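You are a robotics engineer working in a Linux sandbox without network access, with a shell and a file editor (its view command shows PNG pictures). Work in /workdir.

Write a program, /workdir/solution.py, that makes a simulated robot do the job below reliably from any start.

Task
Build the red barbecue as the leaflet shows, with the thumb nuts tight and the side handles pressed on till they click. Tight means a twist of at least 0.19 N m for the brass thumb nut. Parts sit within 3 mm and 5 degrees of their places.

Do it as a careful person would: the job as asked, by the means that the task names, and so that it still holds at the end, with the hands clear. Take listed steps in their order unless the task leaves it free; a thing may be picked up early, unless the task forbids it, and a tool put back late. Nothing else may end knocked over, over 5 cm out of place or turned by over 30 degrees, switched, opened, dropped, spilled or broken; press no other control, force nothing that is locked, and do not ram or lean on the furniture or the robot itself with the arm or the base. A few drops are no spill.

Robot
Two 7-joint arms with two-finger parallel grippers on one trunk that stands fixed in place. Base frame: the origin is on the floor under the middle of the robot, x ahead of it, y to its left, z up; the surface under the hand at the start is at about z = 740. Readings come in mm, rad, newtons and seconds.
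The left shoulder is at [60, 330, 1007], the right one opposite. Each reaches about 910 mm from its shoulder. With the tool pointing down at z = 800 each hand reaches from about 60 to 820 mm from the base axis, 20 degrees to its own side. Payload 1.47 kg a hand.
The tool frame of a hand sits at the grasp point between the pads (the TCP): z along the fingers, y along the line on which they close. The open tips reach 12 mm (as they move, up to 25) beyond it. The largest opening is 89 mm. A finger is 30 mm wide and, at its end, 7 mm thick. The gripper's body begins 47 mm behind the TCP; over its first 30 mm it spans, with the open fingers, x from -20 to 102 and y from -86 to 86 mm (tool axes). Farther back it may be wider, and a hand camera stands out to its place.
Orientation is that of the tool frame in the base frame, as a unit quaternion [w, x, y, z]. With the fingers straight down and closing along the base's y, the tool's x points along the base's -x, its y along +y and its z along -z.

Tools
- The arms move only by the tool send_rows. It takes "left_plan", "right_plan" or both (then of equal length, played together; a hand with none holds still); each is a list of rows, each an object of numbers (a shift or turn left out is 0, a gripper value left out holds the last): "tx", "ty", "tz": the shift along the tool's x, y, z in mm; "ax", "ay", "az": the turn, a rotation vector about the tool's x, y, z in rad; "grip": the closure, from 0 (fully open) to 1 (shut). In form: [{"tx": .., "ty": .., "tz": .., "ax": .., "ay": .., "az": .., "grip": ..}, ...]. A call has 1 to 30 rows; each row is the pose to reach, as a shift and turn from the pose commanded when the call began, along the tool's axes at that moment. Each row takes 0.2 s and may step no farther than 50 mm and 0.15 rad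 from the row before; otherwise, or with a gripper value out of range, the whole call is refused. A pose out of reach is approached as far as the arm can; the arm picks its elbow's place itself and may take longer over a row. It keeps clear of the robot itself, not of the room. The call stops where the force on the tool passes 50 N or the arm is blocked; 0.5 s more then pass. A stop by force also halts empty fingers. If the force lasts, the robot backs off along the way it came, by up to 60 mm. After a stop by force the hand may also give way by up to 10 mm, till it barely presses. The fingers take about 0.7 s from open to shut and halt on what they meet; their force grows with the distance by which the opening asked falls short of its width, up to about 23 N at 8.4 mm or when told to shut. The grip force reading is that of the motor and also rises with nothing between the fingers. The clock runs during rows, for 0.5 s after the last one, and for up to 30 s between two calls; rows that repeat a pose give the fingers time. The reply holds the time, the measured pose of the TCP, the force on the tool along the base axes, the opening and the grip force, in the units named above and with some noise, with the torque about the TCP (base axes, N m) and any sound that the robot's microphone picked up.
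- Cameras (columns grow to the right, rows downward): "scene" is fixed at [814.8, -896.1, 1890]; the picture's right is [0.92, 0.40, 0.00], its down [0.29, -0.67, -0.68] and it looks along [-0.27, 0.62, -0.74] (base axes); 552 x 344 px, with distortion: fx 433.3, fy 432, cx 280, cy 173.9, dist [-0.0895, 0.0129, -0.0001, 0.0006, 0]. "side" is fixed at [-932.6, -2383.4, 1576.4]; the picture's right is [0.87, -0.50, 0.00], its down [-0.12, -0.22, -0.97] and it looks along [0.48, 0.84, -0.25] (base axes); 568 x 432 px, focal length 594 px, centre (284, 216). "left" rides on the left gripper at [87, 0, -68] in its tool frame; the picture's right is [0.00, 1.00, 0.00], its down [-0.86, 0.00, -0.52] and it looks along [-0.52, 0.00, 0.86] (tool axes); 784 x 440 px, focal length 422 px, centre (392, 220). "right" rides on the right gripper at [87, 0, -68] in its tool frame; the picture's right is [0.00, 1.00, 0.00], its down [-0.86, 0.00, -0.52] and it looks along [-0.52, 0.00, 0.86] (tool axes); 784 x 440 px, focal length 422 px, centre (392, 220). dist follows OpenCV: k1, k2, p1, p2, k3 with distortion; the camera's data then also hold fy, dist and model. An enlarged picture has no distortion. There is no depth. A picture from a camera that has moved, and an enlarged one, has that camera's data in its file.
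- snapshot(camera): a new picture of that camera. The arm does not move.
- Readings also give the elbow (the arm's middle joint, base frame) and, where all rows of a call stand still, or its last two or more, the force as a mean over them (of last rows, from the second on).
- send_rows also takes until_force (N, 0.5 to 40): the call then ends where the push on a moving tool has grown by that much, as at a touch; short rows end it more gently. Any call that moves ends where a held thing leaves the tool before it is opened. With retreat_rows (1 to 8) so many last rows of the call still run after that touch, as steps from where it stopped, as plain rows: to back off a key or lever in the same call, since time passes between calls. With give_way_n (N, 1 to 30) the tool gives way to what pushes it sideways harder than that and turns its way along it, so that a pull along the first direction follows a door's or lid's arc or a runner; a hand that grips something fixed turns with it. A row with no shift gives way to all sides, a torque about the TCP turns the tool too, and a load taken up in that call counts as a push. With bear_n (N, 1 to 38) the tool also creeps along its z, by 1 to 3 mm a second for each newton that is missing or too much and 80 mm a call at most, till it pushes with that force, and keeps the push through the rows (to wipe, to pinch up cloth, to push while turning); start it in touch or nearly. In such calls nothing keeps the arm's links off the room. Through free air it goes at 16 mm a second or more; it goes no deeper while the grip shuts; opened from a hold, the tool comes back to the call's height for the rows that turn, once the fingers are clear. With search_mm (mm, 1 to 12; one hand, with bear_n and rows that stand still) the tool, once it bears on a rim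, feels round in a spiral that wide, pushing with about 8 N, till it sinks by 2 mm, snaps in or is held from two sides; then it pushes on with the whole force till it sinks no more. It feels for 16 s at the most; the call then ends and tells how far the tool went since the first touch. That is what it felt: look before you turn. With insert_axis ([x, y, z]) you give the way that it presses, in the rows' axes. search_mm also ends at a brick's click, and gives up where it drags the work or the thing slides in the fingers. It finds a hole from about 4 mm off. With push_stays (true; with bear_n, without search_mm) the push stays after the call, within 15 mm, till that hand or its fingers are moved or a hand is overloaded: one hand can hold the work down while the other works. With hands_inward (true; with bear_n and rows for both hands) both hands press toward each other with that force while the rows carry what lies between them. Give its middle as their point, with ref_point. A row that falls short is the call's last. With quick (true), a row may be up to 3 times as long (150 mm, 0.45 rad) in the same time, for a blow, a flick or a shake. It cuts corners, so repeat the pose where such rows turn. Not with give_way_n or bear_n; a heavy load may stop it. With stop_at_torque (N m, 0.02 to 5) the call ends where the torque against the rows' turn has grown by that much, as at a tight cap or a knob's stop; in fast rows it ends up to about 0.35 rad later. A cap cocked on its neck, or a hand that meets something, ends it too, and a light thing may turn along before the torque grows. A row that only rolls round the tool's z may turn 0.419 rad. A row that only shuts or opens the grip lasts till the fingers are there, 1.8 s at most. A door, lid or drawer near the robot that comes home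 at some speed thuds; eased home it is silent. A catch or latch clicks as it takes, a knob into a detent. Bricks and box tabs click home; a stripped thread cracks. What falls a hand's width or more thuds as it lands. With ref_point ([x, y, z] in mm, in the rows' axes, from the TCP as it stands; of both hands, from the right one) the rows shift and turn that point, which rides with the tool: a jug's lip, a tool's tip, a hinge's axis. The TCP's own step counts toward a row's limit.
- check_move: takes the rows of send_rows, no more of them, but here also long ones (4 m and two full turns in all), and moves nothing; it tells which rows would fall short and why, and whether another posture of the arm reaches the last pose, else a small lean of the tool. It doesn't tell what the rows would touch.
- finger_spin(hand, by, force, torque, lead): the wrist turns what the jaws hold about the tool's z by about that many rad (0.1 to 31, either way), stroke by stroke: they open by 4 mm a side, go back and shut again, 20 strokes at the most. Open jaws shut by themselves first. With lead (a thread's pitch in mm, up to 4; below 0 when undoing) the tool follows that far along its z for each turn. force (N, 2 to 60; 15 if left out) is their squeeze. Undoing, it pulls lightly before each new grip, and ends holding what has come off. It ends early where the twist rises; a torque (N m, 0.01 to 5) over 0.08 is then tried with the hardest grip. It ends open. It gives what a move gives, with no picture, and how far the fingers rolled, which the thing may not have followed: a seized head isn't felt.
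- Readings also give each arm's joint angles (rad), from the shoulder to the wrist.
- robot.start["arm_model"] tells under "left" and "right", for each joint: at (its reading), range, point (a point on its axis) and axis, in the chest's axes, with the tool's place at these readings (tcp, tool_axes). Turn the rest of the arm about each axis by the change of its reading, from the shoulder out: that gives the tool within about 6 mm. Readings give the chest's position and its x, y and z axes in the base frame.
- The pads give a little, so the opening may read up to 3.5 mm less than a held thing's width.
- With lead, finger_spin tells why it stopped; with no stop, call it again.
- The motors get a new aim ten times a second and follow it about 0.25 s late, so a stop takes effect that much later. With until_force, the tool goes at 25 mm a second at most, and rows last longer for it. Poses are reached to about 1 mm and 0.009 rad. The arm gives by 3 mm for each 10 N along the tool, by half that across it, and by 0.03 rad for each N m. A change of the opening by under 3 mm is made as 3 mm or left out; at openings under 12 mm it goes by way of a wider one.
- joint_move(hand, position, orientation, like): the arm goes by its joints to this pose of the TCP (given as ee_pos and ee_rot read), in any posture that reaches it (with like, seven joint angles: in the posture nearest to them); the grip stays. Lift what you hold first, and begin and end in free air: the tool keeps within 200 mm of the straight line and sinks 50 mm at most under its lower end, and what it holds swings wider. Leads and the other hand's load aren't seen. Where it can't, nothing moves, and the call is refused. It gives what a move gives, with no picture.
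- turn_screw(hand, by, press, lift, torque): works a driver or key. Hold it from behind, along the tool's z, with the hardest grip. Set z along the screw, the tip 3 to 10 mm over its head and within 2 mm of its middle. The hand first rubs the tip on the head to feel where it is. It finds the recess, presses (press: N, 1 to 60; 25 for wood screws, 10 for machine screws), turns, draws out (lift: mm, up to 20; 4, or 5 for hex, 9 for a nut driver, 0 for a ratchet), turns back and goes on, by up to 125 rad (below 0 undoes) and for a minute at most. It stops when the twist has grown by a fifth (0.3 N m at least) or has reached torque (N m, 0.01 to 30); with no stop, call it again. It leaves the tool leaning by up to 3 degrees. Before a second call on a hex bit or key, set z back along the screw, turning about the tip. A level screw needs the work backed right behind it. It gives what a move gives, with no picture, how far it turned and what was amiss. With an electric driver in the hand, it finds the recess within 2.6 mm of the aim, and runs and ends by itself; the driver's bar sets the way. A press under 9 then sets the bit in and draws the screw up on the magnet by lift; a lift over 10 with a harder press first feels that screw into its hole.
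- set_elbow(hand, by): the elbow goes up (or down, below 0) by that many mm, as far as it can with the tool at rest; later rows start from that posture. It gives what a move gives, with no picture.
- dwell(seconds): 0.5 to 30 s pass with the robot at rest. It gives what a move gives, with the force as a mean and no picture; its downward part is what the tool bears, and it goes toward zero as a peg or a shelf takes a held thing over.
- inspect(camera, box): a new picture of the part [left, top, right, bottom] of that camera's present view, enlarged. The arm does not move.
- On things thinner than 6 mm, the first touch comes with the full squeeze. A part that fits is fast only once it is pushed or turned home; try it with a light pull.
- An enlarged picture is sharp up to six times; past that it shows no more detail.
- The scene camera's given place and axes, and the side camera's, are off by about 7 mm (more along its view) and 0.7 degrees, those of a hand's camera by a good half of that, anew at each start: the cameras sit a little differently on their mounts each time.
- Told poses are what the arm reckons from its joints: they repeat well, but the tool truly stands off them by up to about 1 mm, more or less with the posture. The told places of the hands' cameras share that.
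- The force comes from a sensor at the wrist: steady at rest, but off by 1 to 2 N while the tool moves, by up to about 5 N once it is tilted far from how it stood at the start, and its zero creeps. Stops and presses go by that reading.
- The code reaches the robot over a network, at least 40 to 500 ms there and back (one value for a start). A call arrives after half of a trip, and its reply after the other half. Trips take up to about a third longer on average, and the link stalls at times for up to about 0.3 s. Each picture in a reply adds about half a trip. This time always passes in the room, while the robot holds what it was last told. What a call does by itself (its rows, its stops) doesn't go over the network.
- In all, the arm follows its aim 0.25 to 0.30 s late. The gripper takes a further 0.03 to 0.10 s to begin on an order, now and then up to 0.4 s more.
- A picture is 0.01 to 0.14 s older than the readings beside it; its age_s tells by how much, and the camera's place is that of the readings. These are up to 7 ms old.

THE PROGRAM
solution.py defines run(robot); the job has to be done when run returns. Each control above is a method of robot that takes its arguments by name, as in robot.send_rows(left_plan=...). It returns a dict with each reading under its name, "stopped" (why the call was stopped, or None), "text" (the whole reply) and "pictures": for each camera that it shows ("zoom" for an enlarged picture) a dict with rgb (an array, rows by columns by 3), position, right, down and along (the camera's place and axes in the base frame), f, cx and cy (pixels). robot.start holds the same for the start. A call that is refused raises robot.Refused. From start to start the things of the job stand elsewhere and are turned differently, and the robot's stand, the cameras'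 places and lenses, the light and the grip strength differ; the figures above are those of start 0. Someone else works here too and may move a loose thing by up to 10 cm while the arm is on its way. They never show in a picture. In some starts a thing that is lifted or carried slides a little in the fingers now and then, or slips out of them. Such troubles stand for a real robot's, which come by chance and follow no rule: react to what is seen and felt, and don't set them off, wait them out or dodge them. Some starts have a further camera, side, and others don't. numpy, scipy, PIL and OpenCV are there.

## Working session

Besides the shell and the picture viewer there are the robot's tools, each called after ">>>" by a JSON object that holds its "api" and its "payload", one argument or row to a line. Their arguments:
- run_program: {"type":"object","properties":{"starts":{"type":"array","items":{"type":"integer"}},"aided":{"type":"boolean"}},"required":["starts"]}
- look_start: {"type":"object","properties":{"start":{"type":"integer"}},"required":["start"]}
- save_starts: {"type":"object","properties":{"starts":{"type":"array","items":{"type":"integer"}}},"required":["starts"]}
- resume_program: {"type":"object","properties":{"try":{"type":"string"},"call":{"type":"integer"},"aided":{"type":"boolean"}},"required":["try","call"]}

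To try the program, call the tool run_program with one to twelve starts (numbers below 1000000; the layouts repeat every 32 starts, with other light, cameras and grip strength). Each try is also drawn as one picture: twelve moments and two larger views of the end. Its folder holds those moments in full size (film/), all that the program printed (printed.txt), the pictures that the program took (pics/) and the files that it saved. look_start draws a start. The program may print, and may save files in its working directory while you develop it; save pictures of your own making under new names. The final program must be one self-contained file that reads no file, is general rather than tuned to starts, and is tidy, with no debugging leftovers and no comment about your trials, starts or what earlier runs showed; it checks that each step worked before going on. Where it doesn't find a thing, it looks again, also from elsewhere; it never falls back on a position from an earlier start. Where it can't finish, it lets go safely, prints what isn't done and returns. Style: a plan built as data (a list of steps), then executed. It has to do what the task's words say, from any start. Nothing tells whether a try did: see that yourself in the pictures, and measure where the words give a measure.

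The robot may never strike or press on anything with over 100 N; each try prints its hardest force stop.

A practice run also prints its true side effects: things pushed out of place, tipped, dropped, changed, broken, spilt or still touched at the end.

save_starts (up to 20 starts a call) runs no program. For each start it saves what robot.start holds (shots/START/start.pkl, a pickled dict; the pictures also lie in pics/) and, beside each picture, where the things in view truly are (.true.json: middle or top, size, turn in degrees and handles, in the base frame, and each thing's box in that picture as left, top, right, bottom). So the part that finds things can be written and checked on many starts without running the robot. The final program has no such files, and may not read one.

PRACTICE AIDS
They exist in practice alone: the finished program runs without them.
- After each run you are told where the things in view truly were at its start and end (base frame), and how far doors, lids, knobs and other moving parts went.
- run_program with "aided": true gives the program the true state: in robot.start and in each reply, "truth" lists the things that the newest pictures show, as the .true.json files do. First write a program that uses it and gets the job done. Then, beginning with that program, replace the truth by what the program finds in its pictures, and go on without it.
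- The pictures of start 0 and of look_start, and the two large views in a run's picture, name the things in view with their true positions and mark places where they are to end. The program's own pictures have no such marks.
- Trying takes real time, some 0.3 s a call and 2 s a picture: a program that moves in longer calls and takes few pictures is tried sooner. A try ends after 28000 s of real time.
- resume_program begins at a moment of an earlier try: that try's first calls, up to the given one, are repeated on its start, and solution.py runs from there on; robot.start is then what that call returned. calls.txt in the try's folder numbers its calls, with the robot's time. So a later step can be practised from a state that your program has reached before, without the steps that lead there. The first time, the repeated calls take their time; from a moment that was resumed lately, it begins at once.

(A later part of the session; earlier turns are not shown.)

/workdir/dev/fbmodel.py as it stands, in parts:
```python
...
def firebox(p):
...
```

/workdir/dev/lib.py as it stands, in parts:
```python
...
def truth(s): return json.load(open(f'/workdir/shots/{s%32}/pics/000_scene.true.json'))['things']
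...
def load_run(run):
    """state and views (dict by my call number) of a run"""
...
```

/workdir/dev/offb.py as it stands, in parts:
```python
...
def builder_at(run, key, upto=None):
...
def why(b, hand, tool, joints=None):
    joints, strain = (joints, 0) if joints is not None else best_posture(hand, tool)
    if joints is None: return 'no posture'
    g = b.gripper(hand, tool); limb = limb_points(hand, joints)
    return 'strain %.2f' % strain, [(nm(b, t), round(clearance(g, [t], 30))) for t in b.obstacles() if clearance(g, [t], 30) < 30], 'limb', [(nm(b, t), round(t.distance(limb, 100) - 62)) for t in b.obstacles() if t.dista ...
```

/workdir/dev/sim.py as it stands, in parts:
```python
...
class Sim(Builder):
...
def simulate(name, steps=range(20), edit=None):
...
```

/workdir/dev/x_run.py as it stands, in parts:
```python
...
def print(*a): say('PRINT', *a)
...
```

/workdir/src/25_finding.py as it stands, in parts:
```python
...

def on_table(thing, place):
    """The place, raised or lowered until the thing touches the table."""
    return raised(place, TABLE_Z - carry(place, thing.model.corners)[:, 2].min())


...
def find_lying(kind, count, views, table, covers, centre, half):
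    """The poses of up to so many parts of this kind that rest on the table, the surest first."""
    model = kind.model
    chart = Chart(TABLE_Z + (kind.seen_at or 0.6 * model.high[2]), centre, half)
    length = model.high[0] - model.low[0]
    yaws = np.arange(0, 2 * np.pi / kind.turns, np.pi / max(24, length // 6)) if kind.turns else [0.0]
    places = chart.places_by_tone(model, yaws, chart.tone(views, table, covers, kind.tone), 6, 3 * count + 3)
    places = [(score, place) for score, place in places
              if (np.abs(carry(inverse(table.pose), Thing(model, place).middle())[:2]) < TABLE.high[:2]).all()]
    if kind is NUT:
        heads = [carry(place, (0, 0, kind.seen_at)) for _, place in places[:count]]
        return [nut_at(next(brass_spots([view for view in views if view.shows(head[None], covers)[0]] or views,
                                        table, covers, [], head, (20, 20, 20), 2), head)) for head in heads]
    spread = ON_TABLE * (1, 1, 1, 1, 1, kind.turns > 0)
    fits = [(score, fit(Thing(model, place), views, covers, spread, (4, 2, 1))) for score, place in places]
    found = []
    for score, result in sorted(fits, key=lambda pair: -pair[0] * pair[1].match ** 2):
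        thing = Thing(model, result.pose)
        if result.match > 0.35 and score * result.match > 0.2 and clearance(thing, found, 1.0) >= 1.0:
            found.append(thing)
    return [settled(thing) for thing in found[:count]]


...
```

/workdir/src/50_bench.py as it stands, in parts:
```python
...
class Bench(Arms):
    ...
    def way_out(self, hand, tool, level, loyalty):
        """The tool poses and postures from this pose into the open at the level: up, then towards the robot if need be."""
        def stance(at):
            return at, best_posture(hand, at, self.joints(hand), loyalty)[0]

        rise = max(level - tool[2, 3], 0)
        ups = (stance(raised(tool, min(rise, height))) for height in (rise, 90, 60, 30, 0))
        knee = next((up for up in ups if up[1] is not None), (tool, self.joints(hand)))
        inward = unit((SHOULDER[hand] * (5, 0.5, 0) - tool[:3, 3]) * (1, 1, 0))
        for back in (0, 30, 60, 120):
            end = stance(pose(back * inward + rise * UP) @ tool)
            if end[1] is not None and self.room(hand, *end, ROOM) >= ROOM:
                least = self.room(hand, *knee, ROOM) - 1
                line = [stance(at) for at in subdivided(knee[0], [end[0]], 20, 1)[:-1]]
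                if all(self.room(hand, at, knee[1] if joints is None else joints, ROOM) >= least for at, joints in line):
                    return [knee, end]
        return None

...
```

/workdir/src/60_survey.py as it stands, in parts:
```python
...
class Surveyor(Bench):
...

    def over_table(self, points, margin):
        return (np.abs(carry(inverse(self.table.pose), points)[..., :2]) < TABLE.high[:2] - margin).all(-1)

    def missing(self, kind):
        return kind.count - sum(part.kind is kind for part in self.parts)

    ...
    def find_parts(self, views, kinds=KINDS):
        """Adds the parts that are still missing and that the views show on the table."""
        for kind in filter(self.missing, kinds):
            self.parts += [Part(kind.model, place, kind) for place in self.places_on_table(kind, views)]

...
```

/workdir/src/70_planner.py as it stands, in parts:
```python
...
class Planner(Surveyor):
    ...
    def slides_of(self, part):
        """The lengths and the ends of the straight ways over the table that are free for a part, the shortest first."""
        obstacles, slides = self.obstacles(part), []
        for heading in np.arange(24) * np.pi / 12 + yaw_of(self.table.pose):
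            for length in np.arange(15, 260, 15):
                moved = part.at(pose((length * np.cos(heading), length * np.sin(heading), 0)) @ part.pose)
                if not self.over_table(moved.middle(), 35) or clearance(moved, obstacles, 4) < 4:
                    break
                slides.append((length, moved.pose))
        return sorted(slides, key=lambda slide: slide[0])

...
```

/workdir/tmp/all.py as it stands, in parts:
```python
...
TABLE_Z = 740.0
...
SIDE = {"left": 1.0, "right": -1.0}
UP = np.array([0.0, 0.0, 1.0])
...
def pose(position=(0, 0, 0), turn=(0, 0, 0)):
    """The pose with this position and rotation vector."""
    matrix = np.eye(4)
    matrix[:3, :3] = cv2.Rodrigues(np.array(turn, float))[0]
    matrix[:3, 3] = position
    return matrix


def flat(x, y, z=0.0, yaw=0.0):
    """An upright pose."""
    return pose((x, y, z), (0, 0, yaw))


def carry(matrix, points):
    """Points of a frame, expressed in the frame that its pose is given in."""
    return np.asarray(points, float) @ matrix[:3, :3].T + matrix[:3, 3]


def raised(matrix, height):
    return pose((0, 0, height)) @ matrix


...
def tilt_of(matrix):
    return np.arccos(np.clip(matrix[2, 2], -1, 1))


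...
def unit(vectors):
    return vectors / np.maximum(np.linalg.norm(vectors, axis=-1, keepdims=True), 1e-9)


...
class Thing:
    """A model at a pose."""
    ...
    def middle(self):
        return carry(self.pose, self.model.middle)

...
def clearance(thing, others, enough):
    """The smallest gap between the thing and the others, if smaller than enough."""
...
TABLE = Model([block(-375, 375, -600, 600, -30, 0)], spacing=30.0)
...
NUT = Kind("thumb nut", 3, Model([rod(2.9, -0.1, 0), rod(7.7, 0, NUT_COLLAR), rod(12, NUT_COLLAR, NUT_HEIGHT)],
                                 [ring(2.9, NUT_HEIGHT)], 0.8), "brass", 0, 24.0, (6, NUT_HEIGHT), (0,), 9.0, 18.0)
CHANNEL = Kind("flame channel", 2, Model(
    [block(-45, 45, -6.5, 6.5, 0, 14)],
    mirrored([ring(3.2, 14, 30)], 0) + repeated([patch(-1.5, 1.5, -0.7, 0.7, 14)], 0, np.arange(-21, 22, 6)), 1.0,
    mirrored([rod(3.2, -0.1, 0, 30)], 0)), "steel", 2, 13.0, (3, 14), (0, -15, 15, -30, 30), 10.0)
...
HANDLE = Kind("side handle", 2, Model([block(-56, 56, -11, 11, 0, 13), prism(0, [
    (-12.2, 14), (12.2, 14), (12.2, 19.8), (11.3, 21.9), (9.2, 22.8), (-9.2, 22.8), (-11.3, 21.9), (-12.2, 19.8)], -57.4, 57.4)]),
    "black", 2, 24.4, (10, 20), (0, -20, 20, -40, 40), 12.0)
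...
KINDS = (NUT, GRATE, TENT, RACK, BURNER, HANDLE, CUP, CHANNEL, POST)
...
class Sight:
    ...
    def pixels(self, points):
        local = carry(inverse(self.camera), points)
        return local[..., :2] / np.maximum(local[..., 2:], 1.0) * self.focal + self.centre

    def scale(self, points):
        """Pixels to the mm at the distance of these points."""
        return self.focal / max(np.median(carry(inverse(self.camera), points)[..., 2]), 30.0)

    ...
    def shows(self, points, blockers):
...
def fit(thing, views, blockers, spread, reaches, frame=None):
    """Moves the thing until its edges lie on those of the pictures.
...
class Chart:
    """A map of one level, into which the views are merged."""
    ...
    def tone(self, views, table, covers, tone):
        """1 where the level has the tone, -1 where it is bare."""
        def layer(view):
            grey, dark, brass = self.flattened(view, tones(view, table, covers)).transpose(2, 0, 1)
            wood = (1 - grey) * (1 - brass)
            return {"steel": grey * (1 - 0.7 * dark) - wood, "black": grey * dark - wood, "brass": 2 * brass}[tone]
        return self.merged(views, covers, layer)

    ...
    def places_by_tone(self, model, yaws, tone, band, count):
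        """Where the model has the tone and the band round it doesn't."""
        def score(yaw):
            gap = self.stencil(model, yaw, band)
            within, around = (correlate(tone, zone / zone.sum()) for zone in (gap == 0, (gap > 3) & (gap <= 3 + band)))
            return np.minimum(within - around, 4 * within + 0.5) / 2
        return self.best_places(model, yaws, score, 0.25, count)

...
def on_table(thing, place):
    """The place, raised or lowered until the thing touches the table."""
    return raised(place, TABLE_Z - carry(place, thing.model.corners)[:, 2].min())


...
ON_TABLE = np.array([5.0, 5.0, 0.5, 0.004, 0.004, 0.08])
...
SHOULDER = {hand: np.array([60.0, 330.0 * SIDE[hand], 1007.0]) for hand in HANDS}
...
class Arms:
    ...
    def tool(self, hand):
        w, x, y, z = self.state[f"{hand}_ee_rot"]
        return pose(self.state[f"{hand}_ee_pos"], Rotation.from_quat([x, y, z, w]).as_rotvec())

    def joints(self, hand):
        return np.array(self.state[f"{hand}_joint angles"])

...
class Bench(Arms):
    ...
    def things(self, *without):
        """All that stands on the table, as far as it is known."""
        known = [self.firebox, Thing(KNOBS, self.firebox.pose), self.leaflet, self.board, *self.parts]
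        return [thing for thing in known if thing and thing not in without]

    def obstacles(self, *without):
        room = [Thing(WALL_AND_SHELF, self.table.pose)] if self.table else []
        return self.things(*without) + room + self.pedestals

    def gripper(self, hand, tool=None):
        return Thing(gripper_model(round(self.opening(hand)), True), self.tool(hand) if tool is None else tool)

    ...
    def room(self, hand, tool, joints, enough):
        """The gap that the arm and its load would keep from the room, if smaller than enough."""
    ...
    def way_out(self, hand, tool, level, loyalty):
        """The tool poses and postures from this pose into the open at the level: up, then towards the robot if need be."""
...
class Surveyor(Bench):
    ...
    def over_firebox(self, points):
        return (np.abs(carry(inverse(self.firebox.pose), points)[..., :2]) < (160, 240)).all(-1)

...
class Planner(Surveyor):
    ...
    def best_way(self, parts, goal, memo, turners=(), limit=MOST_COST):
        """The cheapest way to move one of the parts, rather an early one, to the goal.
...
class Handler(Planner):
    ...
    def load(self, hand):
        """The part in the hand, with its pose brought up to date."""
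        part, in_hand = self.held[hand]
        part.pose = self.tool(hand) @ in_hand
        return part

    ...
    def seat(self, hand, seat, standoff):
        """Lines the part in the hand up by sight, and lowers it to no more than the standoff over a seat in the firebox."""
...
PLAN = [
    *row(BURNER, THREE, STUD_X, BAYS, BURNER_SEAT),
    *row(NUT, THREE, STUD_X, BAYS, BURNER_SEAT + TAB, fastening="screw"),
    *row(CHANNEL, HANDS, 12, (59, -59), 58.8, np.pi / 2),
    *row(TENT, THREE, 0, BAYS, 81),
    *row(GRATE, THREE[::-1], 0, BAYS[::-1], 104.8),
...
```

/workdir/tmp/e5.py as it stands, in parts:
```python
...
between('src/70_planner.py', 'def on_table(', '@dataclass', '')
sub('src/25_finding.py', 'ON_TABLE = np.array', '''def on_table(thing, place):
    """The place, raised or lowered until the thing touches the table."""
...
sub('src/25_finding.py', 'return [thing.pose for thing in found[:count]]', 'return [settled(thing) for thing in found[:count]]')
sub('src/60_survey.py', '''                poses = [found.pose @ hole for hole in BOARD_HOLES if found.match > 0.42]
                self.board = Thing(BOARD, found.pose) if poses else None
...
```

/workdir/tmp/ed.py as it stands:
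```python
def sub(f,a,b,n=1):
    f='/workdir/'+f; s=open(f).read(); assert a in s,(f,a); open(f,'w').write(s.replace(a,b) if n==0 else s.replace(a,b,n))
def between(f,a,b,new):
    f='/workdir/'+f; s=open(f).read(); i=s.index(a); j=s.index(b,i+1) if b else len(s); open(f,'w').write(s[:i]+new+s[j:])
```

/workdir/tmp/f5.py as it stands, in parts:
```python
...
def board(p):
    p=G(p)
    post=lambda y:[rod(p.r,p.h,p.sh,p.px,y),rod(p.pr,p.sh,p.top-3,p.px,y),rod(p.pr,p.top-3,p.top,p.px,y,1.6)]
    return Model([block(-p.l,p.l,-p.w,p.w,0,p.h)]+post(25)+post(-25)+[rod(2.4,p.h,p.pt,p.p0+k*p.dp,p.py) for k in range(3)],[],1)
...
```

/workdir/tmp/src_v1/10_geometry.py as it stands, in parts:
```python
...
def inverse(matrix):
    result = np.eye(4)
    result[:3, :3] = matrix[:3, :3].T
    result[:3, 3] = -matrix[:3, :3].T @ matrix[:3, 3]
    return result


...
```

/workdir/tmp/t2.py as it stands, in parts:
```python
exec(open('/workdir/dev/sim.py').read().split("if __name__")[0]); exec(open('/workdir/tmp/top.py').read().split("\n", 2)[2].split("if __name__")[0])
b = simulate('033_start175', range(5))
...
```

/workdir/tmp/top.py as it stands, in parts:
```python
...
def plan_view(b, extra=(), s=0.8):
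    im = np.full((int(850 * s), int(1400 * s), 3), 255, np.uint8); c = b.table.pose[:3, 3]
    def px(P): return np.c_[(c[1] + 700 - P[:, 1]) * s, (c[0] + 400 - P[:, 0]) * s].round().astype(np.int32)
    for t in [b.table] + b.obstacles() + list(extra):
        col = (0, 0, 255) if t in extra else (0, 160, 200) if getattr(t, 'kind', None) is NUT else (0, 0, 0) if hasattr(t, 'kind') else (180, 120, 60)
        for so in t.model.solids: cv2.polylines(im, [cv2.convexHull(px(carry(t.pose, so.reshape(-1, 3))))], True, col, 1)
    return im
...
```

```bash
cd /workdir && cat > tmp/simp.py <<'EOF'
__name__='x'
exec(open('/workdir/dev/sim.py').read())
def case(run, k, roll, seed, pitch=0.0):
    rng=np.random.default_rng(seed)
    def edit(b):
        for s in PLAN[:k]:
            p=[p for p in b.parts if p.kind is s.kind and not p.step][0]; p.pose=b.firebox.pose@s.seat; p.step=s; p.fastened=True
        kind=PLAN[k].kind; ps=[p for p in b.parts if p.kind is kind and not p.step]; p=ps[0]
        for q,s in zip(ps[1:],[s for s in PLAN[k+1:] if s.kind is kind]): q.pose=b.firebox.pose@s.seat; q.step=s; q.fastened=True
        while True:
            spot=carry(b.table.pose,(rng.uniform(-330,100),rng.uniform(-450,450),0))
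            p.pose=on_table(p,flat(*spot,rng.uniform(0,6.3))@pose(turn=(roll,0,0))@pose(-kind.model.middle))
            if clearance(p,b.obstacles(p),15)>=15 and not b.over_firebox(p.middle()): break
        print(kind.name,'roll',roll,'at',p.middle().round(),end=' ')
    simulate(run,[k],edit)
cases=[(2,2.06),(2,np.pi),(7,np.pi/2),(7,np.pi),(15,np.pi/2),(15,np.pi),(10,np.pi-0.4),(18,np.pi/2),(16,np.pi/2),(16,np.pi),(13,np.pi),(19,np.pi)]
par=int(sys.argv[1])
for i,(k,roll) in enumerate(cases):
    if i%2==par: case(['035_start209','035_start213','033_start170'][i%3],k,roll,i)
EOF
(timeout 560 python3 tmp/simp.py 0 > tmp/o0.txt 2>&1 &  timeout 560 python3 tmp/simp.py 1 > tmp/o1.txt 2>&1; wait); cat tmp/o0.txt tmp/o1.txt
```

```text
Traceback (most recent call last):
  File "/workdir/tmp/simp.py", line 2, in <module>
    exec(open('/workdir/dev/sim.py').read())
    ~~~~^^^^^^^^^^^^^^^^^^^^^^^^^^^^^^^^^^^^
  File "<string>", line 2, in <module>
  File "<string>", line 2, in <module>
  File "<string>", line 2, in <module>
  File "/workdir/tmp/all.py", line 1676, in <module>
    @dataclass
     ^^^^^^^^^
AttributeError: 'NoneType' object has no attribute '__dict__'. Did you mean: '__dir__'?
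Traceback (most recent call last):
  File "/workdir/tmp/simp.py", line 2, in <module>
    exec(open('/workdir/dev/sim.py').read())
    ~~~~^^^^^^^^^^^^^^^^^^^^^^^^^^^^^^^^^^^^
  File "<string>", line 2, in <module>
  File "<string>", line 2, in <module>
  File "<string>", line 2, in <module>
  File "/workdir/tmp/all.py", line 1676, in <module>
    @dataclass
     ^^^^^^^^^
AttributeError: 'NoneType' object has no attribute '__dict__'. Did you mean: '__dir__'?
```

```bash
cd /workdir && sed -i 's/    first: "Way" = None     # the other hand.s, if/    first: object = None    # the other hand'"'"'s way, if/' src/70_planner.py && grep -n "first: " src/70_planner.py && grep -n ': "' src/*.py | head; (timeout 560 python3 tmp/simp.py 0 > tmp/o0.txt 2>&1 &  timeout 560 python3 tmp/simp.py 1 > tmp/o1.txt 2>&1; wait); cat tmp/o0.txt tmp/o1.txt
```

```text
94:    first: object = None    # the other hand's way, if that passes the part on
src/10_geometry.py:23:OTHER = {"left": "right", "right": "left"}
burner roll 2.06 at [ 354. -193.  750.] 035_start209 3s clock 63 
    2: *PASS r>l 1.3 meet [ 381. -180.  996.] to [610.  38. 796.] (2s)
flame channel roll 1.5707963267948966 at [ 382. -110.  746.] 033_start170 3s clock 54 
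    7: *PASS r>l 1.2 meet [ 451.   -6. 1006.] to [536. 123. 799.] (2s)
side handle roll 1.5707963267948966 at [ 672. -222.  752.] 035_start213 3s clock 60 
    15: *PASS r>l 2.6 meet [ 459.  137. 1011.] to [ 619. -136.  819.] (2s)
heat tent roll 2.741592653589793 at [ 262. -160.  749.] 035_start209 3s clock 65 
    10: *PASS l>r 2.5 meet [ 450.  140. 1008.] to [527.  35. 821.] (2s)
grease cup roll 1.5707963267948966 at [355. 610. 765.] 033_start170 2s clock 44 
grate roll 3.141592653589793 at [624. 378. 746.] 035_start213 4s clock 53 
    13: *PASS l>r 1.7 meet [ 451. -124. 1012.] to [619. 191. 845.] (3s)
burner roll 3.141592653589793 at [ 415. -143.  750.] 035_start213 5s clock 65 
    2: *PASS r>l 1.6 meet [ 511. -186. 1034.] to [701. -45. 796.] (3s)
flame channel roll 3.141592653589793 at [ 246. -115.  747.] 035_start209 3s clock 56 
    7: *PASS r>l 1.3 meet [ 449. -137. 1010.] to [537.  95. 799.] (2s)
side handle roll 3.141592653589793 at [560. 448. 751.] 033_start170 3s clock 59 
    15: *PASS l>r 2.8 meet [ 444. -120. 1012.] to [511. -25. 819.] (2s)
rack post roll 1.5707963267948966 at [596. 428. 746.] 035_start213 1s clock 40 
grease cup roll 3.141592653589793 at [579. 499. 761.] 035_start209 14s clock 85 
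    16: *l4.3/1.1 via [ 204. -148.  772.] r2.6/-0.6
warming rack roll 3.141592653589793 at [269. 171. 748.] 033_start170 4s clock 68 
    19: *PASS r>l 1.2 meet [ 451. -138. 1009.] to [641. 173. 923.] (2s)
```

```bash
cd /workdir && (timeout 570 python3 dev/sim.py 036_start218 036_start219 036_start220 036_start221 036_start222 > tmp/o0.txt 2>&1 &  timeout 570 python3 dev/sim.py 036_start223 036_start224 036_start225 036_start226 036_start227 > tmp/o1.txt 2>&1; wait); cat tmp/o0.txt tmp/o1.txt | cut -c1-260
```

```text
036_start218 23s clock 790 
036_start219 45s clock 846 
    3: r1.0/0.2 unreach right [593. 151. 832.] unreach right [593. 149. 850.] unreach right [593. 149. 860.] unreach right [593. 149. 869.]
    5: *r2.9/-0.5 via [ 388. -271.  740.] (18s) r0.4/-0.0
036_start220 40s clock 878 
    4: *r1.9/-0.1 via [291. -96. 740.] l0.5/-0.0
    15: *l1.4/0.8 drag [-130.  -35.] l1.1/0.0
    19: l1.9/-0.6 NO LOOKOUT
036_start221 66s clock 924 
    3: *r2.1/-0.2 via [ 294. -148.  740.] (16s) l0.6/-0.0
    4: *r2.1/-0.2 via [ 294. -148.  740.] l0.6/-0.0
    15: *l0.7/0.5 drag [-72.  19.] l1.2/0.0
    19: *l0.3/0.0 drag [-30.  -0.] l0.4/-0.2
036_start222 47s clock 889 
    4: *r2.3/-0.2 via [ 367. -220.  740.] (15s) l0.7/-0.0
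    15: *l0.5/-0.5 drag [ 12. -43.] l1.1/0.0
    19: *l0.2/0.0 drag [-11. -11.] l0.6/-0.4
036_start223 53s clock 826 
    3: *r1.9/0.0 via [317. -73. 740.] (19s) l0.5/-0.0
    6: *l0.6/0.0 drag [-14.   4.] l0.7/0.0
    7: TROUBLE no flame channel is to be seen NOT DONE
036_start224 41s clock 883 
    15: *l0.8/0.5 drag [-52. -30.] l1.1/0.0
    19: *r1.0/-0.2 drag [-30. -52.] l0.4/-0.1
036_start225 47s clock 857 
    3: *r1.6/0.0 via [366.  -3. 740.] l0.3/-0.0
    15: *l1.1/0.5 drag [-120.   -0.] l2.2/0.6
036_start226 38s clock 875 
    10: *r1.2/0.7 drag [-116.  -31.] r0.1/0.0
    15: l1.8/0.5 TROUBLE the left arm has no clear way to [505. -67. 912.] IN RECOVERY the left arm has no clear way to [ 248. -122.  809.] NOT DONE [-260. -276.   11.]
036_start227 51s clock 780 
    4: *r2.3/-0.3 via [ 294. -171.  740.] l0.6/0.0
    5: TROUBLE no hand can take a thumb nut to its place NOT DONE [-177. -520.   12.]
    7: TROUBLE no flame channel is to be seen NOT DONE
    15: *l0.9/0.5 drag [-87. -23.] l1.3/0.0
```

```bash
cd /workdir && cat tmp/top.py | head -30; grep -h "missing" runs/036_start223/dev.txt runs/036_start227/dev.txt; cat > tmp/q1.py <<'EOF'
exec(open('/workdir/dev/offb.py').read())
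for run in ('036_start223','036_start227'):
    d=glob.glob(f'/workdir/runs/{run}*')[0]; CK=pickle.load(open(d+'/ck.pkl','rb')); b=builder_at(run,min(CK))
    print(run,min(CK),[(p.kind.name[-7:],p.middle().round(),round(tilt_of(p.pose),2)) for p in b.parts if p.kind in (NUT,CHANNEL,HANDLE)], 'board',b.board.pose[:3,3].round())
    print([(t['name'],t['centre']) for t in truth(int(run[-3:])) if 'nut' in t['name'] or 'chan' in t['name']])
EOF
python3 tmp/q1.py
```

```text
"""top.py RUN[:KEY] ... : plan view of the known things"""
exec(open('/workdir/dev/offb.py').read())
def plan_view(b, extra=(), s=0.8):
    im = np.full((int(850 * s), int(1400 * s), 3), 255, np.uint8); c = b.table.pose[:3, 3]
    def px(P): return np.c_[(c[1] + 700 - P[:, 1]) * s, (c[0] + 400 - P[:, 0]) * s].round().astype(np.int32)
    for t in [b.table] + b.obstacles() + list(extra):
        col = (0, 0, 255) if t in extra else (0, 160, 200) if getattr(t, 'kind', None) is NUT else (0, 0, 0) if hasattr(t, 'kind') else (180, 120, 60)
        for so in t.model.solids: cv2.polylines(im, [cv2.convexHull(px(carry(t.pose, so.reshape(-1, 3))))], True, col, 1)
    return im
if __name__ == '__main__':
    ims = []
    for name in sys.argv[1:]:
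        run, *key = name.split(':'); key = int(key[0]) if key else min(pickle.load(open(glob.glob(f'/workdir/runs/{run}*')[0] + '/ck.pkl', 'rb')))
        ims.append(plan_view(builder_at(run, key)))
    cv2.imwrite('/workdir/tmp/a.png', np.vstack(ims))
[43] missing [('flame channel', 1)]
[67] missing [('flame channel', 1)]
[92] missing [('flame channel', 1)]
[50] missing [('flame channel', 1)]
[79] missing [('flame channel', 1)]
[111] missing [('flame channel', 1)]
036_start223 92 [('umb nut', array([ 314., -447.,  762.]), np.float64(0.0)), ('umb nut', array([ 371., -386.,  767.]), np.float64(0.0)), ('umb nut', array([ 315., -513.,  745.]), np.float64(0.0)), (' handle', array([754., 556., 751.]), np.float64(0.0)), (' handle', array([768., 448., 751.]), np.float64(0.0)), ('channel', array([316., 111., 747.]), np.float64(0.0))] board [ 333. -425.  740.]
[('flame channel', [316.0, 111.0, 747.0]), ('flame channel', [272.0, -161.0, 747.0])]
036_start227 111 [('umb nut', array([ 302., -497.,  756.]), np.float64(0.0)), ('umb nut', array([ 408., -433.,  752.]), np.float64(0.0)), ('umb nut', array([ 254., -158.,  750.]), np.float64(0.0)), (' handle', array([834., 479., 751.]), np.float64(0.0)), (' handle', array([742., 593., 751.]), np.float64(0.0)), ('channel', array([300., 316., 747.]), np.float64(0.0))] board [ 411. -425.  740.]
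[('flame channel', [300.0, 315.0, 747.0]), ('flame channel', [313.0, -167.0, 747.0])]
```

```bash
cd /workdir && cat > tmp/q2.py <<'EOF'
exec(open('/workdir/dev/offb.py').read())
ims=[]
for run,pts in (('036_start223',[(272,-161,747),(272,-161,747)]),('036_start227',[(300,-167,747),(300,-167,747),(302,-497,756),(302,-497,756)])):
    S,W=load_run(run); used=[]
    for p in pts:
        p=np.array(p,float)
        ns=[n for n in S['ns'][:30] if (n,tuple(p)) not in used and W[n].shows(p[None],[])[0]]
        n=max(ns,key=lambda n:W[n].scale(p[None])); used.append((n,tuple(p))); v=W[n]; u=v.pixels(p[None])[0].round().astype(int)
        im=cv2.copyMakeBorder(v.rgb,100,100,100,100,0)[u[1]+100-60:u[1]+160,u[0]+100-80:u[0]+180]
        im=cv2.resize(im,None,fx=3,fy=3,interpolation=cv2.INTER_CUBIC); cv2.putText(im,f'{run[-3:]} {n}',(5,20),0,.6,(255,255,0),2); ims.append(im)
cv2.imwrite('/workdir/tmp/a.png',np.vstack([np.hstack(ims[i:i+3]) for i in (0,3)])[:,:,::-1])
EOF
python3 tmp/q2.py
```

```text
(no output)
```

View /workdir/tmp/a.png

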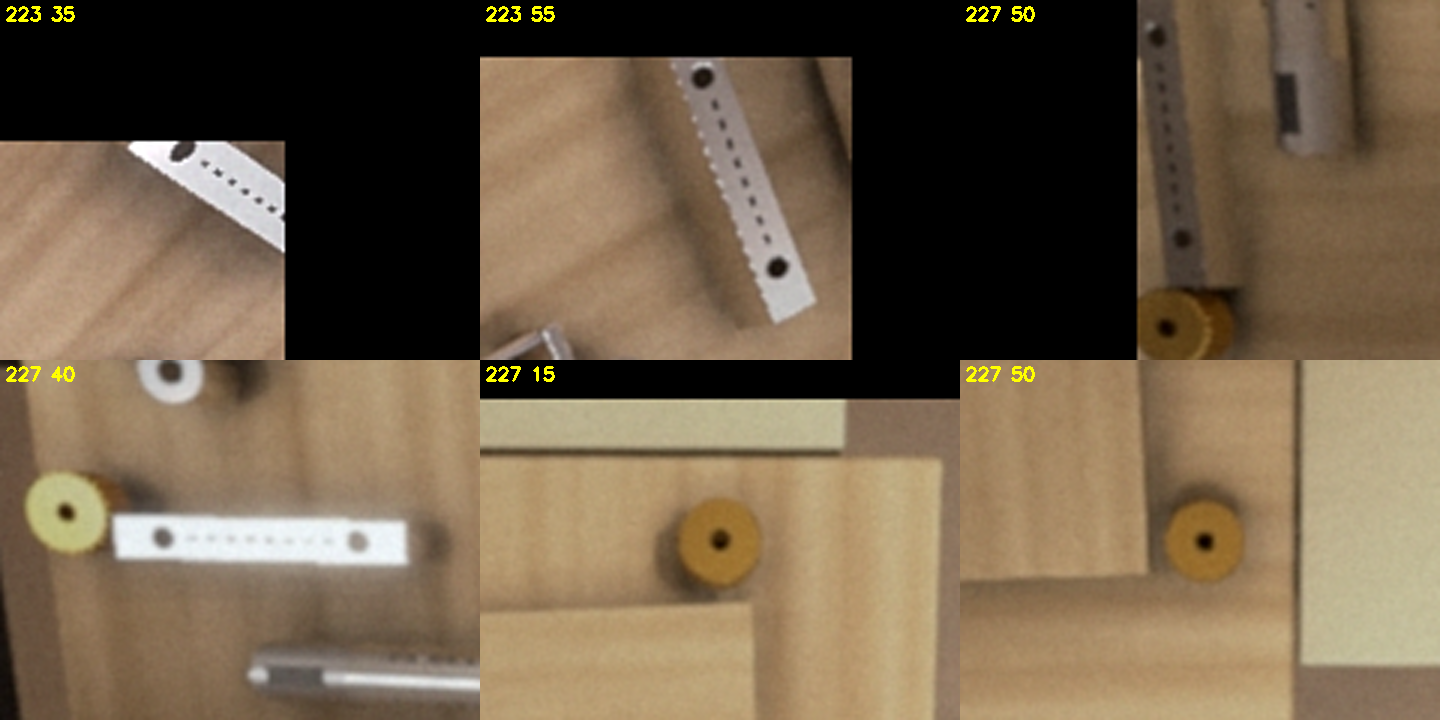

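```bash
cd /workdir && cat > tmp/q3.py <<'EOF'
exec(open('/workdir/dev/offb.py').read())
ims=[]
for run,p in (('036_start223',(272,-161,747)),('036_start227',(313,-167,747))):
    S,W=load_run(run); CK=pickle.load(open(f'/workdir/runs/{run}/ck.pkl','rb')); b=builder_at(run,min(CK))
    views=[W[n] for n in S['ns'] if n<=min(CK)]
    for nv in (len(views)//2,len(views)):
        vs=views[:nv]; kind=CHANNEL; model=kind.model; covers=b.things(b.board)
        centre, half = b.table.pose[:3, 3], TABLE.high[:2] + (15, 100)
        chart = Chart(TABLE_Z + (kind.seen_at or 0.6 * model.high[2]), centre, half)
        yaws = np.arange(0, np.pi, np.pi / 24); tone=chart.tone(vs, b.table, covers, kind.tone)
        places = chart.places_by_tone(model, yaws, tone, 6, 6)
        for sc,pl in places:
            f=fit(Thing(model,pl),vs,covers,ON_TABLE,(4,2,1)); print(run,nv,'%.2f'%sc,pl[:3,3].round(),'%.2f/%.2f'%(f.match,f.weakest),f.pose[:3,3].round())
        c=((np.array(p[:2])-chart.corner)/2).astype(int); ims.append(cv2.resize(((tone[c[0]-50:c[0]+50,c[1]-50:c[1]+50]+1)*127).clip(0,255).astype(np.uint8),None,fx=3,fy=3))
cv2.imwrite('/workdir/tmp/a.png',np.hstack(ims))
EOF
python3 tmp/q3.py
```

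```text
036_start223 20 0.64 [941. 461. 740.] 0.38/0.13 [939. 461. 740.]
036_start223 20 0.64 [941. 491. 740.] 0.39/0.12 [939. 491. 740.]
036_start223 20 0.64 [941. 521. 740.] 0.39/0.11 [939. 521. 740.]
036_start223 20 0.64 [941. 545. 740.] 0.39/0.11 [939. 543. 740.]
036_start223 20 0.64 [941. 449. 740.] 0.37/0.12 [939. 448. 740.]
036_start223 20 0.64 [941. 437. 740.] 0.36/0.12 [939. 437. 740.]
036_start223 41 0.63 [941. 461. 740.] 0.31/0.12 [940. 460. 739.]
036_start223 41 0.63 [941. 477. 740.] 0.31/0.12 [940. 476. 739.]
036_start223 41 0.63 [941. 491. 740.] 0.31/0.11 [940. 490. 738.]
036_start223 41 0.63 [941. 521. 740.] 0.30/0.11 [940. 521. 739.]
036_start223 41 0.62 [941. 437. 740.] 0.30/0.10 [940. 437. 739.]
036_start223 41 0.62 [941. 559. 740.] 0.29/0.11 [940. 559. 739.]
036_start227 24 0.64 [991. 412. 740.] 0.30/0.14 [990. 411. 739.]
036_start227 24 0.64 [991. 462. 740.] 0.31/0.15 [990. 461. 739.]
036_start227 24 0.64 [991. 486. 740.] 0.32/0.14 [990. 485. 739.]
036_start227 24 0.63 [991. 506. 740.] 0.32/0.15 [990. 505. 738.]
036_start227 24 0.63 [991. 524. 740.] 0.31/0.13 [990. 524. 739.]
036_start227 24 0.63 [991. 364. 740.] 0.35/0.14 [990. 364. 740.]Traceback (most recent call last):
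  File "/workdir/tmp/q3.py", line 14, in <module>
    c=((np.array(p[:2])-chart.corner)/2).astype(int); ims.append(cv2.resize(((tone[c[0]-50:c[0]+50,c[1]-50:c[1]+50]+1)*127).clip(0,255).astype(np.uint8),None,fx=3,fy=3))
                                                                 ~~~~~~~~~~^^^^^^^^^^^^^^^^^^^^^^^^^^^^^^^^^^^^^^^^^^^^^^^^^^^^^^^^^^^^^^^^^^^^^^^^^^^^^^^^^^^^^^^^^^^^^
cv2.error: OpenCV(4.12.0) /io/opencv/modules/imgproc/src/resize.cpp:4208: error: (-215:Assertion failed) !ssize.empty() in function 'resize'
```

View /workdir/tmp/a.png

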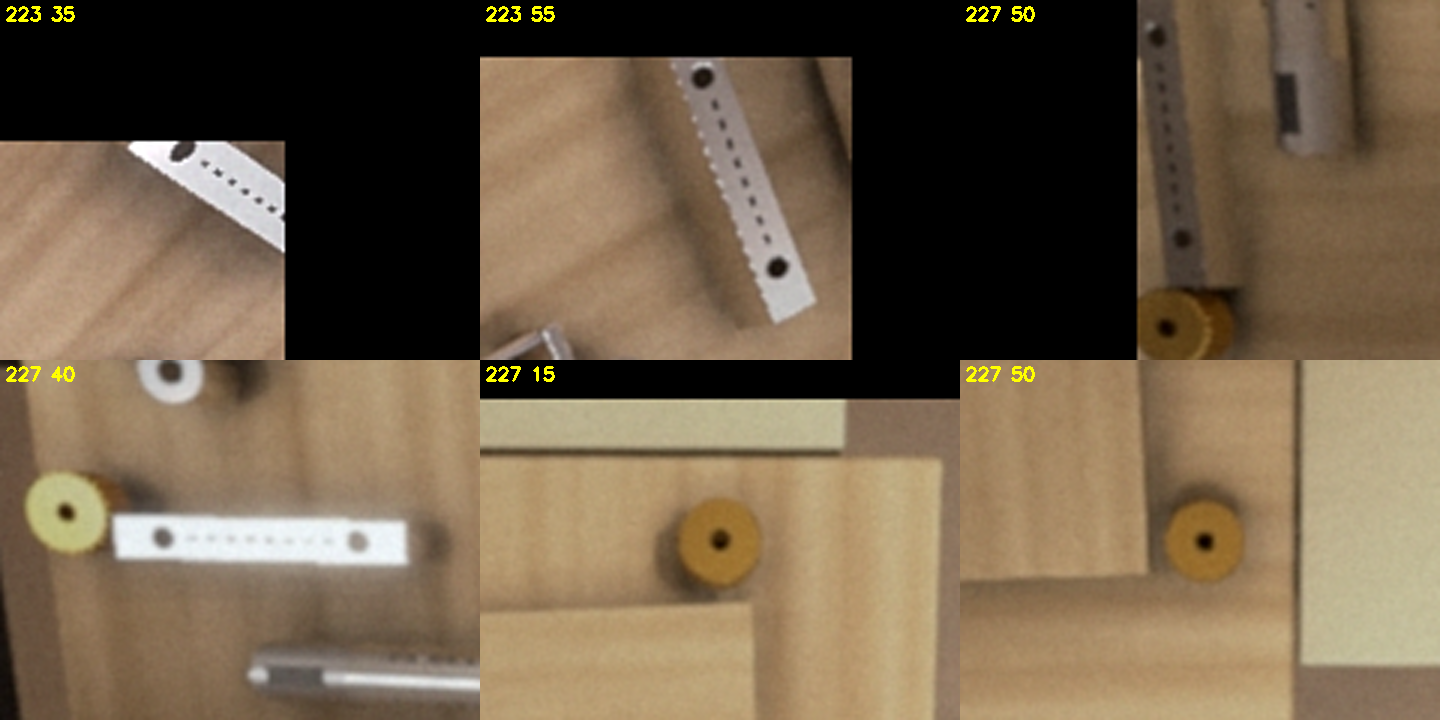

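```bash
cd /workdir/tmp && cat > e2.py <<'EOF'
from ed import *
sub('src/25_finding.py','''    places = chart.places_by_tone(model, yaws, chart.tone(views, table, covers, kind.tone), 6, 3 * count + 3)
    places = [(score, place) for score, place in places
              if (np.abs(carry(inverse(table.pose), Thing(model, place).middle())[:2]) < TABLE.high[:2]).all()]
''','''    tone = chart.tone(views, table, covers, kind.tone) * over_table(table, chart.points, 0)
    places = chart.places_by_tone(model, yaws, tone, 6, 3 * count + 5)
''')
sub('src/25_finding.py','''def on_table(thing, place):''','''def over_table(table, points, margin):
    return (np.abs(carry(inverse(table.pose), points)[..., :2]) < TABLE.high[:2] - margin).all(-1)


def on_table(thing, place):''')
between('src/60_survey.py',"    def over_table(self","    def missing","")
sub('src/70_planner.py',"self.over_table(moved.middle(), 35)","over_table(self.table, moved.middle(), 35)")
EOF
python3 e2.py; cd ..; grep -n "over_table" src/*; cat > tmp/det2.py <<'EOF'
"""det2.py RUN... : redo the survey's find_parts on the recorded views"""
exec(open('/workdir/dev/offb.py').read())
TN={'burner':'burner','heat tent':'tent','grate':'grate','flame channel':'channel','warming rack':'rack','grease cup':'cup','rack post':'post'}
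for run in sys.argv[1:]:
    S,W=load_run(run); CK=pickle.load(open(glob.glob(f'/workdir/runs/{run}*')[0]+'/ck.pkl','rb')); b=builder_at(run,min(CK)); old=b.parts; b.parts=[]; b.board=None; t0=time.time()
    first=int([l for l in open(glob.glob(f'/workdir/runs/{run}*')[0]+'/dev.txt') if 'missing' in l][0].split(']')[0][1:])
    views=[W[n] for n in S['ns'] if n<=first]; b.find_parts(views); s=int(run.split('start')[-1])
    bad=[(p.kind.name,p.middle().round()) for p in b.parts if min([np.linalg.norm((q.middle()-p.middle())[:2]) for q in old if q.kind is p.kind]+[99])>5]
    print(run,len(views),'%.0fs'%(time.time()-t0),'missing',[(k.name,b.missing(k)) for k in KINDS if b.missing(k)],'new',bad,flush=True)
EOF
(timeout 570 python3 tmp/det2.py 036_start218 036_start219 036_start220 036_start221 036_start222 035_start170 035_start204 035_start209 035_start211 035_start212 > tmp/o0.txt 2>&1 &  timeout 570 python3 tmp/det2.py 036_start223 036_start224 036_start225 036_start226 036_start227 035_start213 035_start215 035_start216 035_start217 > tmp/o1.txt 2>&1; wait); cat tmp/o0.txt tmp/o1.txt | cut -c1-260
```

```text
src/25_finding.py:144:def over_table(table, points, margin):
src/25_finding.py:168:    tone = chart.tone(views, table, covers, kind.tone) * over_table(table, chart.points, 0)
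src/70_planner.py:198:                if not over_table(self.table, moved.middle(), 35) or clearance(moved, obstacles, 4) < 4:
036_start218 19 19s missing [] new []
036_start219 20 19s missing [] new []
036_start220 20 20s missing [] new []
036_start221 20 20s missing [] new []
036_start222 19 18s missing [] new []
035_start170 22 20s missing [] new []
035_start204 18 17s missing [] new []
035_start209 19 18s missing [] new []
035_start211 20 18s missing [] new []
035_start212 20 18s missing [] new []
036_start223 19 20s missing [] new [('flame channel', array([ 273., -160.,  747.]))]
036_start224 19 19s missing [] new []
036_start225 21 21s missing [] new []
036_start226 20 18s missing [] new []
036_start227 22 20s missing [] new [('flame channel', array([ 312., -166.,  747.]))]
035_start213 20 16s missing [] new []
035_start215 19 17s missing [] new []
035_start216 19 19s missing [] new []
035_start217 20 18s missing [] new []
```

```bash
cd /workdir && cat > tmp/q4.py <<'EOF'
exec(open('/workdir/dev/sim.py').read().replace("__name__ == '__main__'","0"))
exec(open('/workdir/tmp/top.py').read().split('\n',2)[2].replace("__name__ == '__main__'","0"))
def upto(k):
    def edit(b):
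        for s in PLAN[:k]:
            ps=[p for p in b.parts if p.kind is s.kind and not p.step]
            if ps: p=max(ps,key=lambda p:p.middle()[1]*s.seat[1,3]); p.pose=b.firebox.pose@s.seat; p.step=s; p.fastened=True
    return edit
if __name__=='__main__':
    old=Sim.free_hands
    def fh(b):
        h='left'; print('STUCK at',b.aim[h][:3,3].round(),b.aim[h][:3,2],b.joints(h),why(b,h,b.aim[h],b.joints(h)), [(p.kind.name,p.middle().round()) for p in b.parts if not p.step], b.leaflet.pose[:3,3], b.table.pose[:3,3])
        for level in np.arange(820,1210,30):
            o=b.way_out(h,b.aim[h],level,1.0); print(level,o and [t[:3,3].round() for t,_ in o], round(b.room(h,raised(b.aim[h],level-b.aim[h][2,3]),b.joints(h),30)))
        cv2.imwrite('/workdir/tmp/a.png',plan_view(b,[b.gripper(h)])); sys.exit()
    Sim.free_hands=fh
    simulate('036_start226',[14,15],upto(14))
EOF
python3 tmp/q4.py
```

```text
STUCK at [823. 440. 799.] [ 0.35 -0.33 -0.88] [-0.55  1.25  0.69  0.87 -0.26  0.88 -0.99] ('strain 0.00', [('side handle', 0)], 'limb', [], 'off', 751) [('warming rack', array([275., 129., 748.])), ('side handle', array([825., 438., 771.])), ('grease cup', array([ 692., -154.,  761.])), ('rack post', array([ 451., -346.,  806.])), ('rack post', array([ 450., -396.,  806.]))] [680.24 122.34 740.  ] [559.82 123.92 740.  ]
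820 [array([823., 440., 820.]), array([823., 440., 820.])] 30
850 [array([823., 440., 850.]), array([823., 440., 850.])] 30
880 [array([823., 440., 880.]), array([823., 440., 880.])] 28
910 [array([823., 440., 910.]), array([823., 440., 910.])] 23
940 [array([823., 440., 940.]), array([796., 426., 940.])] 19
970 None 30
1000 None 30
1030 None 30
1060 None 30
1090 None 30
1120 None 30
1150 None 30
1180 None 30
```

View /workdir/tmp/a.png

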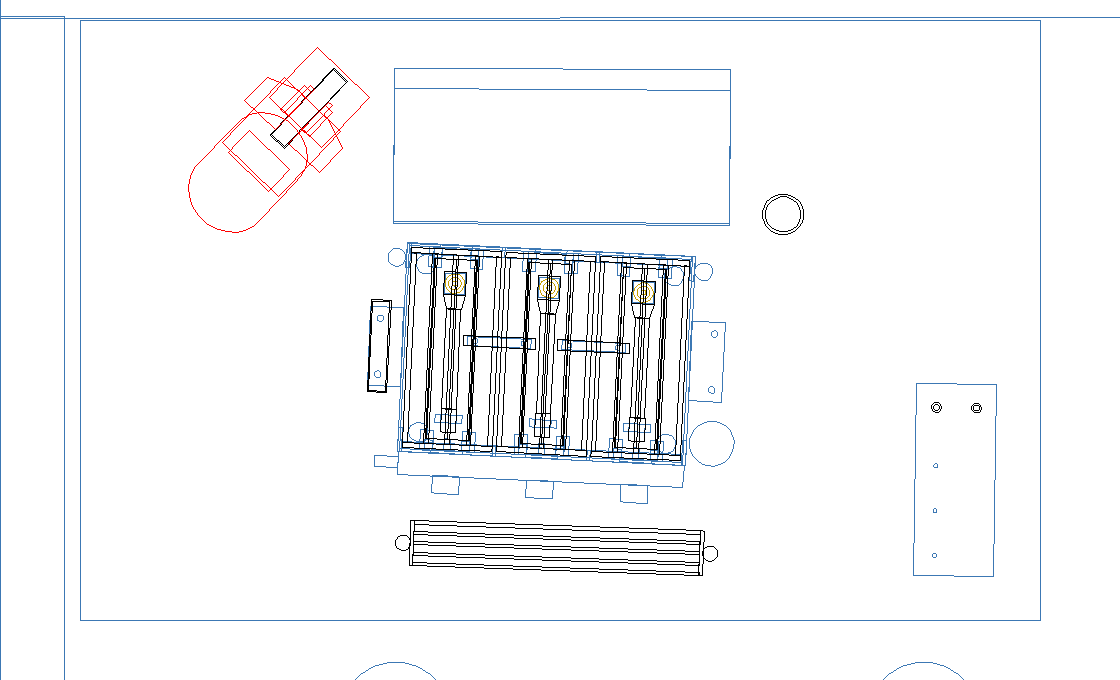

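```bash
cd /workdir/tmp && cat > e3.py <<'EOF'
from ed import *
sub('src/50_bench.py','''        inward = unit((SHOULDER[hand] * (5, 0.5, 0) - tool[:3, 3]) * (1, 1, 0))
        for back in (0, 30, 60, 120):
            end = stance(pose(back * inward + rise * UP) @ tool)
''','''        inwards = unit(((300, 0, 0) + np.outer((165, 500, -100), (0, SIDE[hand], 0)) - tool[:3, 3]) * (1, 1, 0))
        for back in [0 * UP] + [length * inward for length in (30, 60, 120, 200) for inward in inwards]:
            end = stance(pose(back + rise * UP) @ tool)
''')
EOF
python3 e3.py; cd ..; cat > tmp/q5.py <<'EOF'
exec(open('/workdir/tmp/q4.py').read().replace("__name__=='__main__'","0"))
simulate('036_start226',[14,15],upto(14))
b=builder_at('036_start227',111); b.__class__=Sim; upto(3)(b)
p=[p for p in b.parts if p.kind is NUT][0]; print(p.pose[:3,3], b.board.pose[:3,3], clearance(p,[b.board],30))
S,W=load_run('036_start227')
for z in (746,740):
    p.pose=flat(302,-497,z); print(z,b.best_way([p],flat(300,-200,740),{}))
cv2.imwrite('/workdir/tmp/a.png',plan_view(b))
EOF
python3 tmp/q5.py | cut -c1-200
```

```text
036_start226 4s clock 80 
[ 302.04 -497.04  747.72] [ 410.52 -425.34  740.  ] 5.509234541599994
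746 Way(cost=np.float64(0.5167353861823959), part=Part(model=<__main__.Model object at 0x7fa78a6ac650>, pose=array([[   1.,    0.,    0.,  302.],
       [   0.,    1.,    0., -497.],
       [   0.,    0.,    1.,  746.],
       [   0.,    0.,    0.,    1.]]), kind=Kind(name='thumb nut', count=3, model=<__main__.Model object at 0x7fa78a6ac650>, tone='brass', turns=0, width=24.0, sides=(6, 16.0), holds=(0,), lead=9.0, s
       [-0.  , -1.  , -0.  ,  0.  ],
       [-0.3 ,  0.  , -0.96, 34.13],
       [ 0.  ,  0.  ,  0.  ,  1.  ]]), start=array([[  -0.,    1.,    0.,  302.],
       [  -1.,   -0.,    0., -497.],
       [   0.,    0.,    1.,  746.],
       [   0.,    0.,    0.,    1.]]), end=array([[   0.71,   -0.71,    0.  ,  300.  ],
       [   0.71,    0.71,    0.  , -200.  ],
       [   0.  ,    0.  ,    1.  ,  740.  ],
       [   0.  ,    0.  ,    0.  ,    1.  ]]), dragged=False, first=None)
740 Way(cost=np.float64(0.9859773981141211), part=Part(model=<__main__.Model object at 0x7fa78a6ac650>, pose=array([[   1.,    0.,    0.,  302.],
       [   0.,    1.,    0., -497.],
       [   0.,    0.,    1.,  740.],
       [   0.,    0.,    0.,    1.]]), kind=Kind(name='thumb nut', count=3, model=<__main__.Model object at 0x7fa78a6ac650>, tone='brass', turns=0, width=24.0, sides=(6, 16.0), holds=(0,), lead=9.0, s
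       [-0.  , -1.  , -0.  ,  0.  ],
       [-0.3 ,  0.  , -0.96, 34.13],
       [ 0.  ,  0.  ,  0.  ,  1.  ]]), start=array([[   0.,   -1.,    0.,  302.],
       [   1.,    0.,    0., -497.],
       [   0.,    0.,    1.,  740.],
       [   0.,    0.,    0.,    1.]]), end=array([[   0.71,   -0.71,    0.  ,  300.  ],
       [   0.71,    0.71,    0.  , -200.  ],
       [   0.  ,    0.  ,    1.  ,  740.  ],
       [   0.  ,    0.  ,    0.  ,    1.  ]]), dragged=False, first=None)
```

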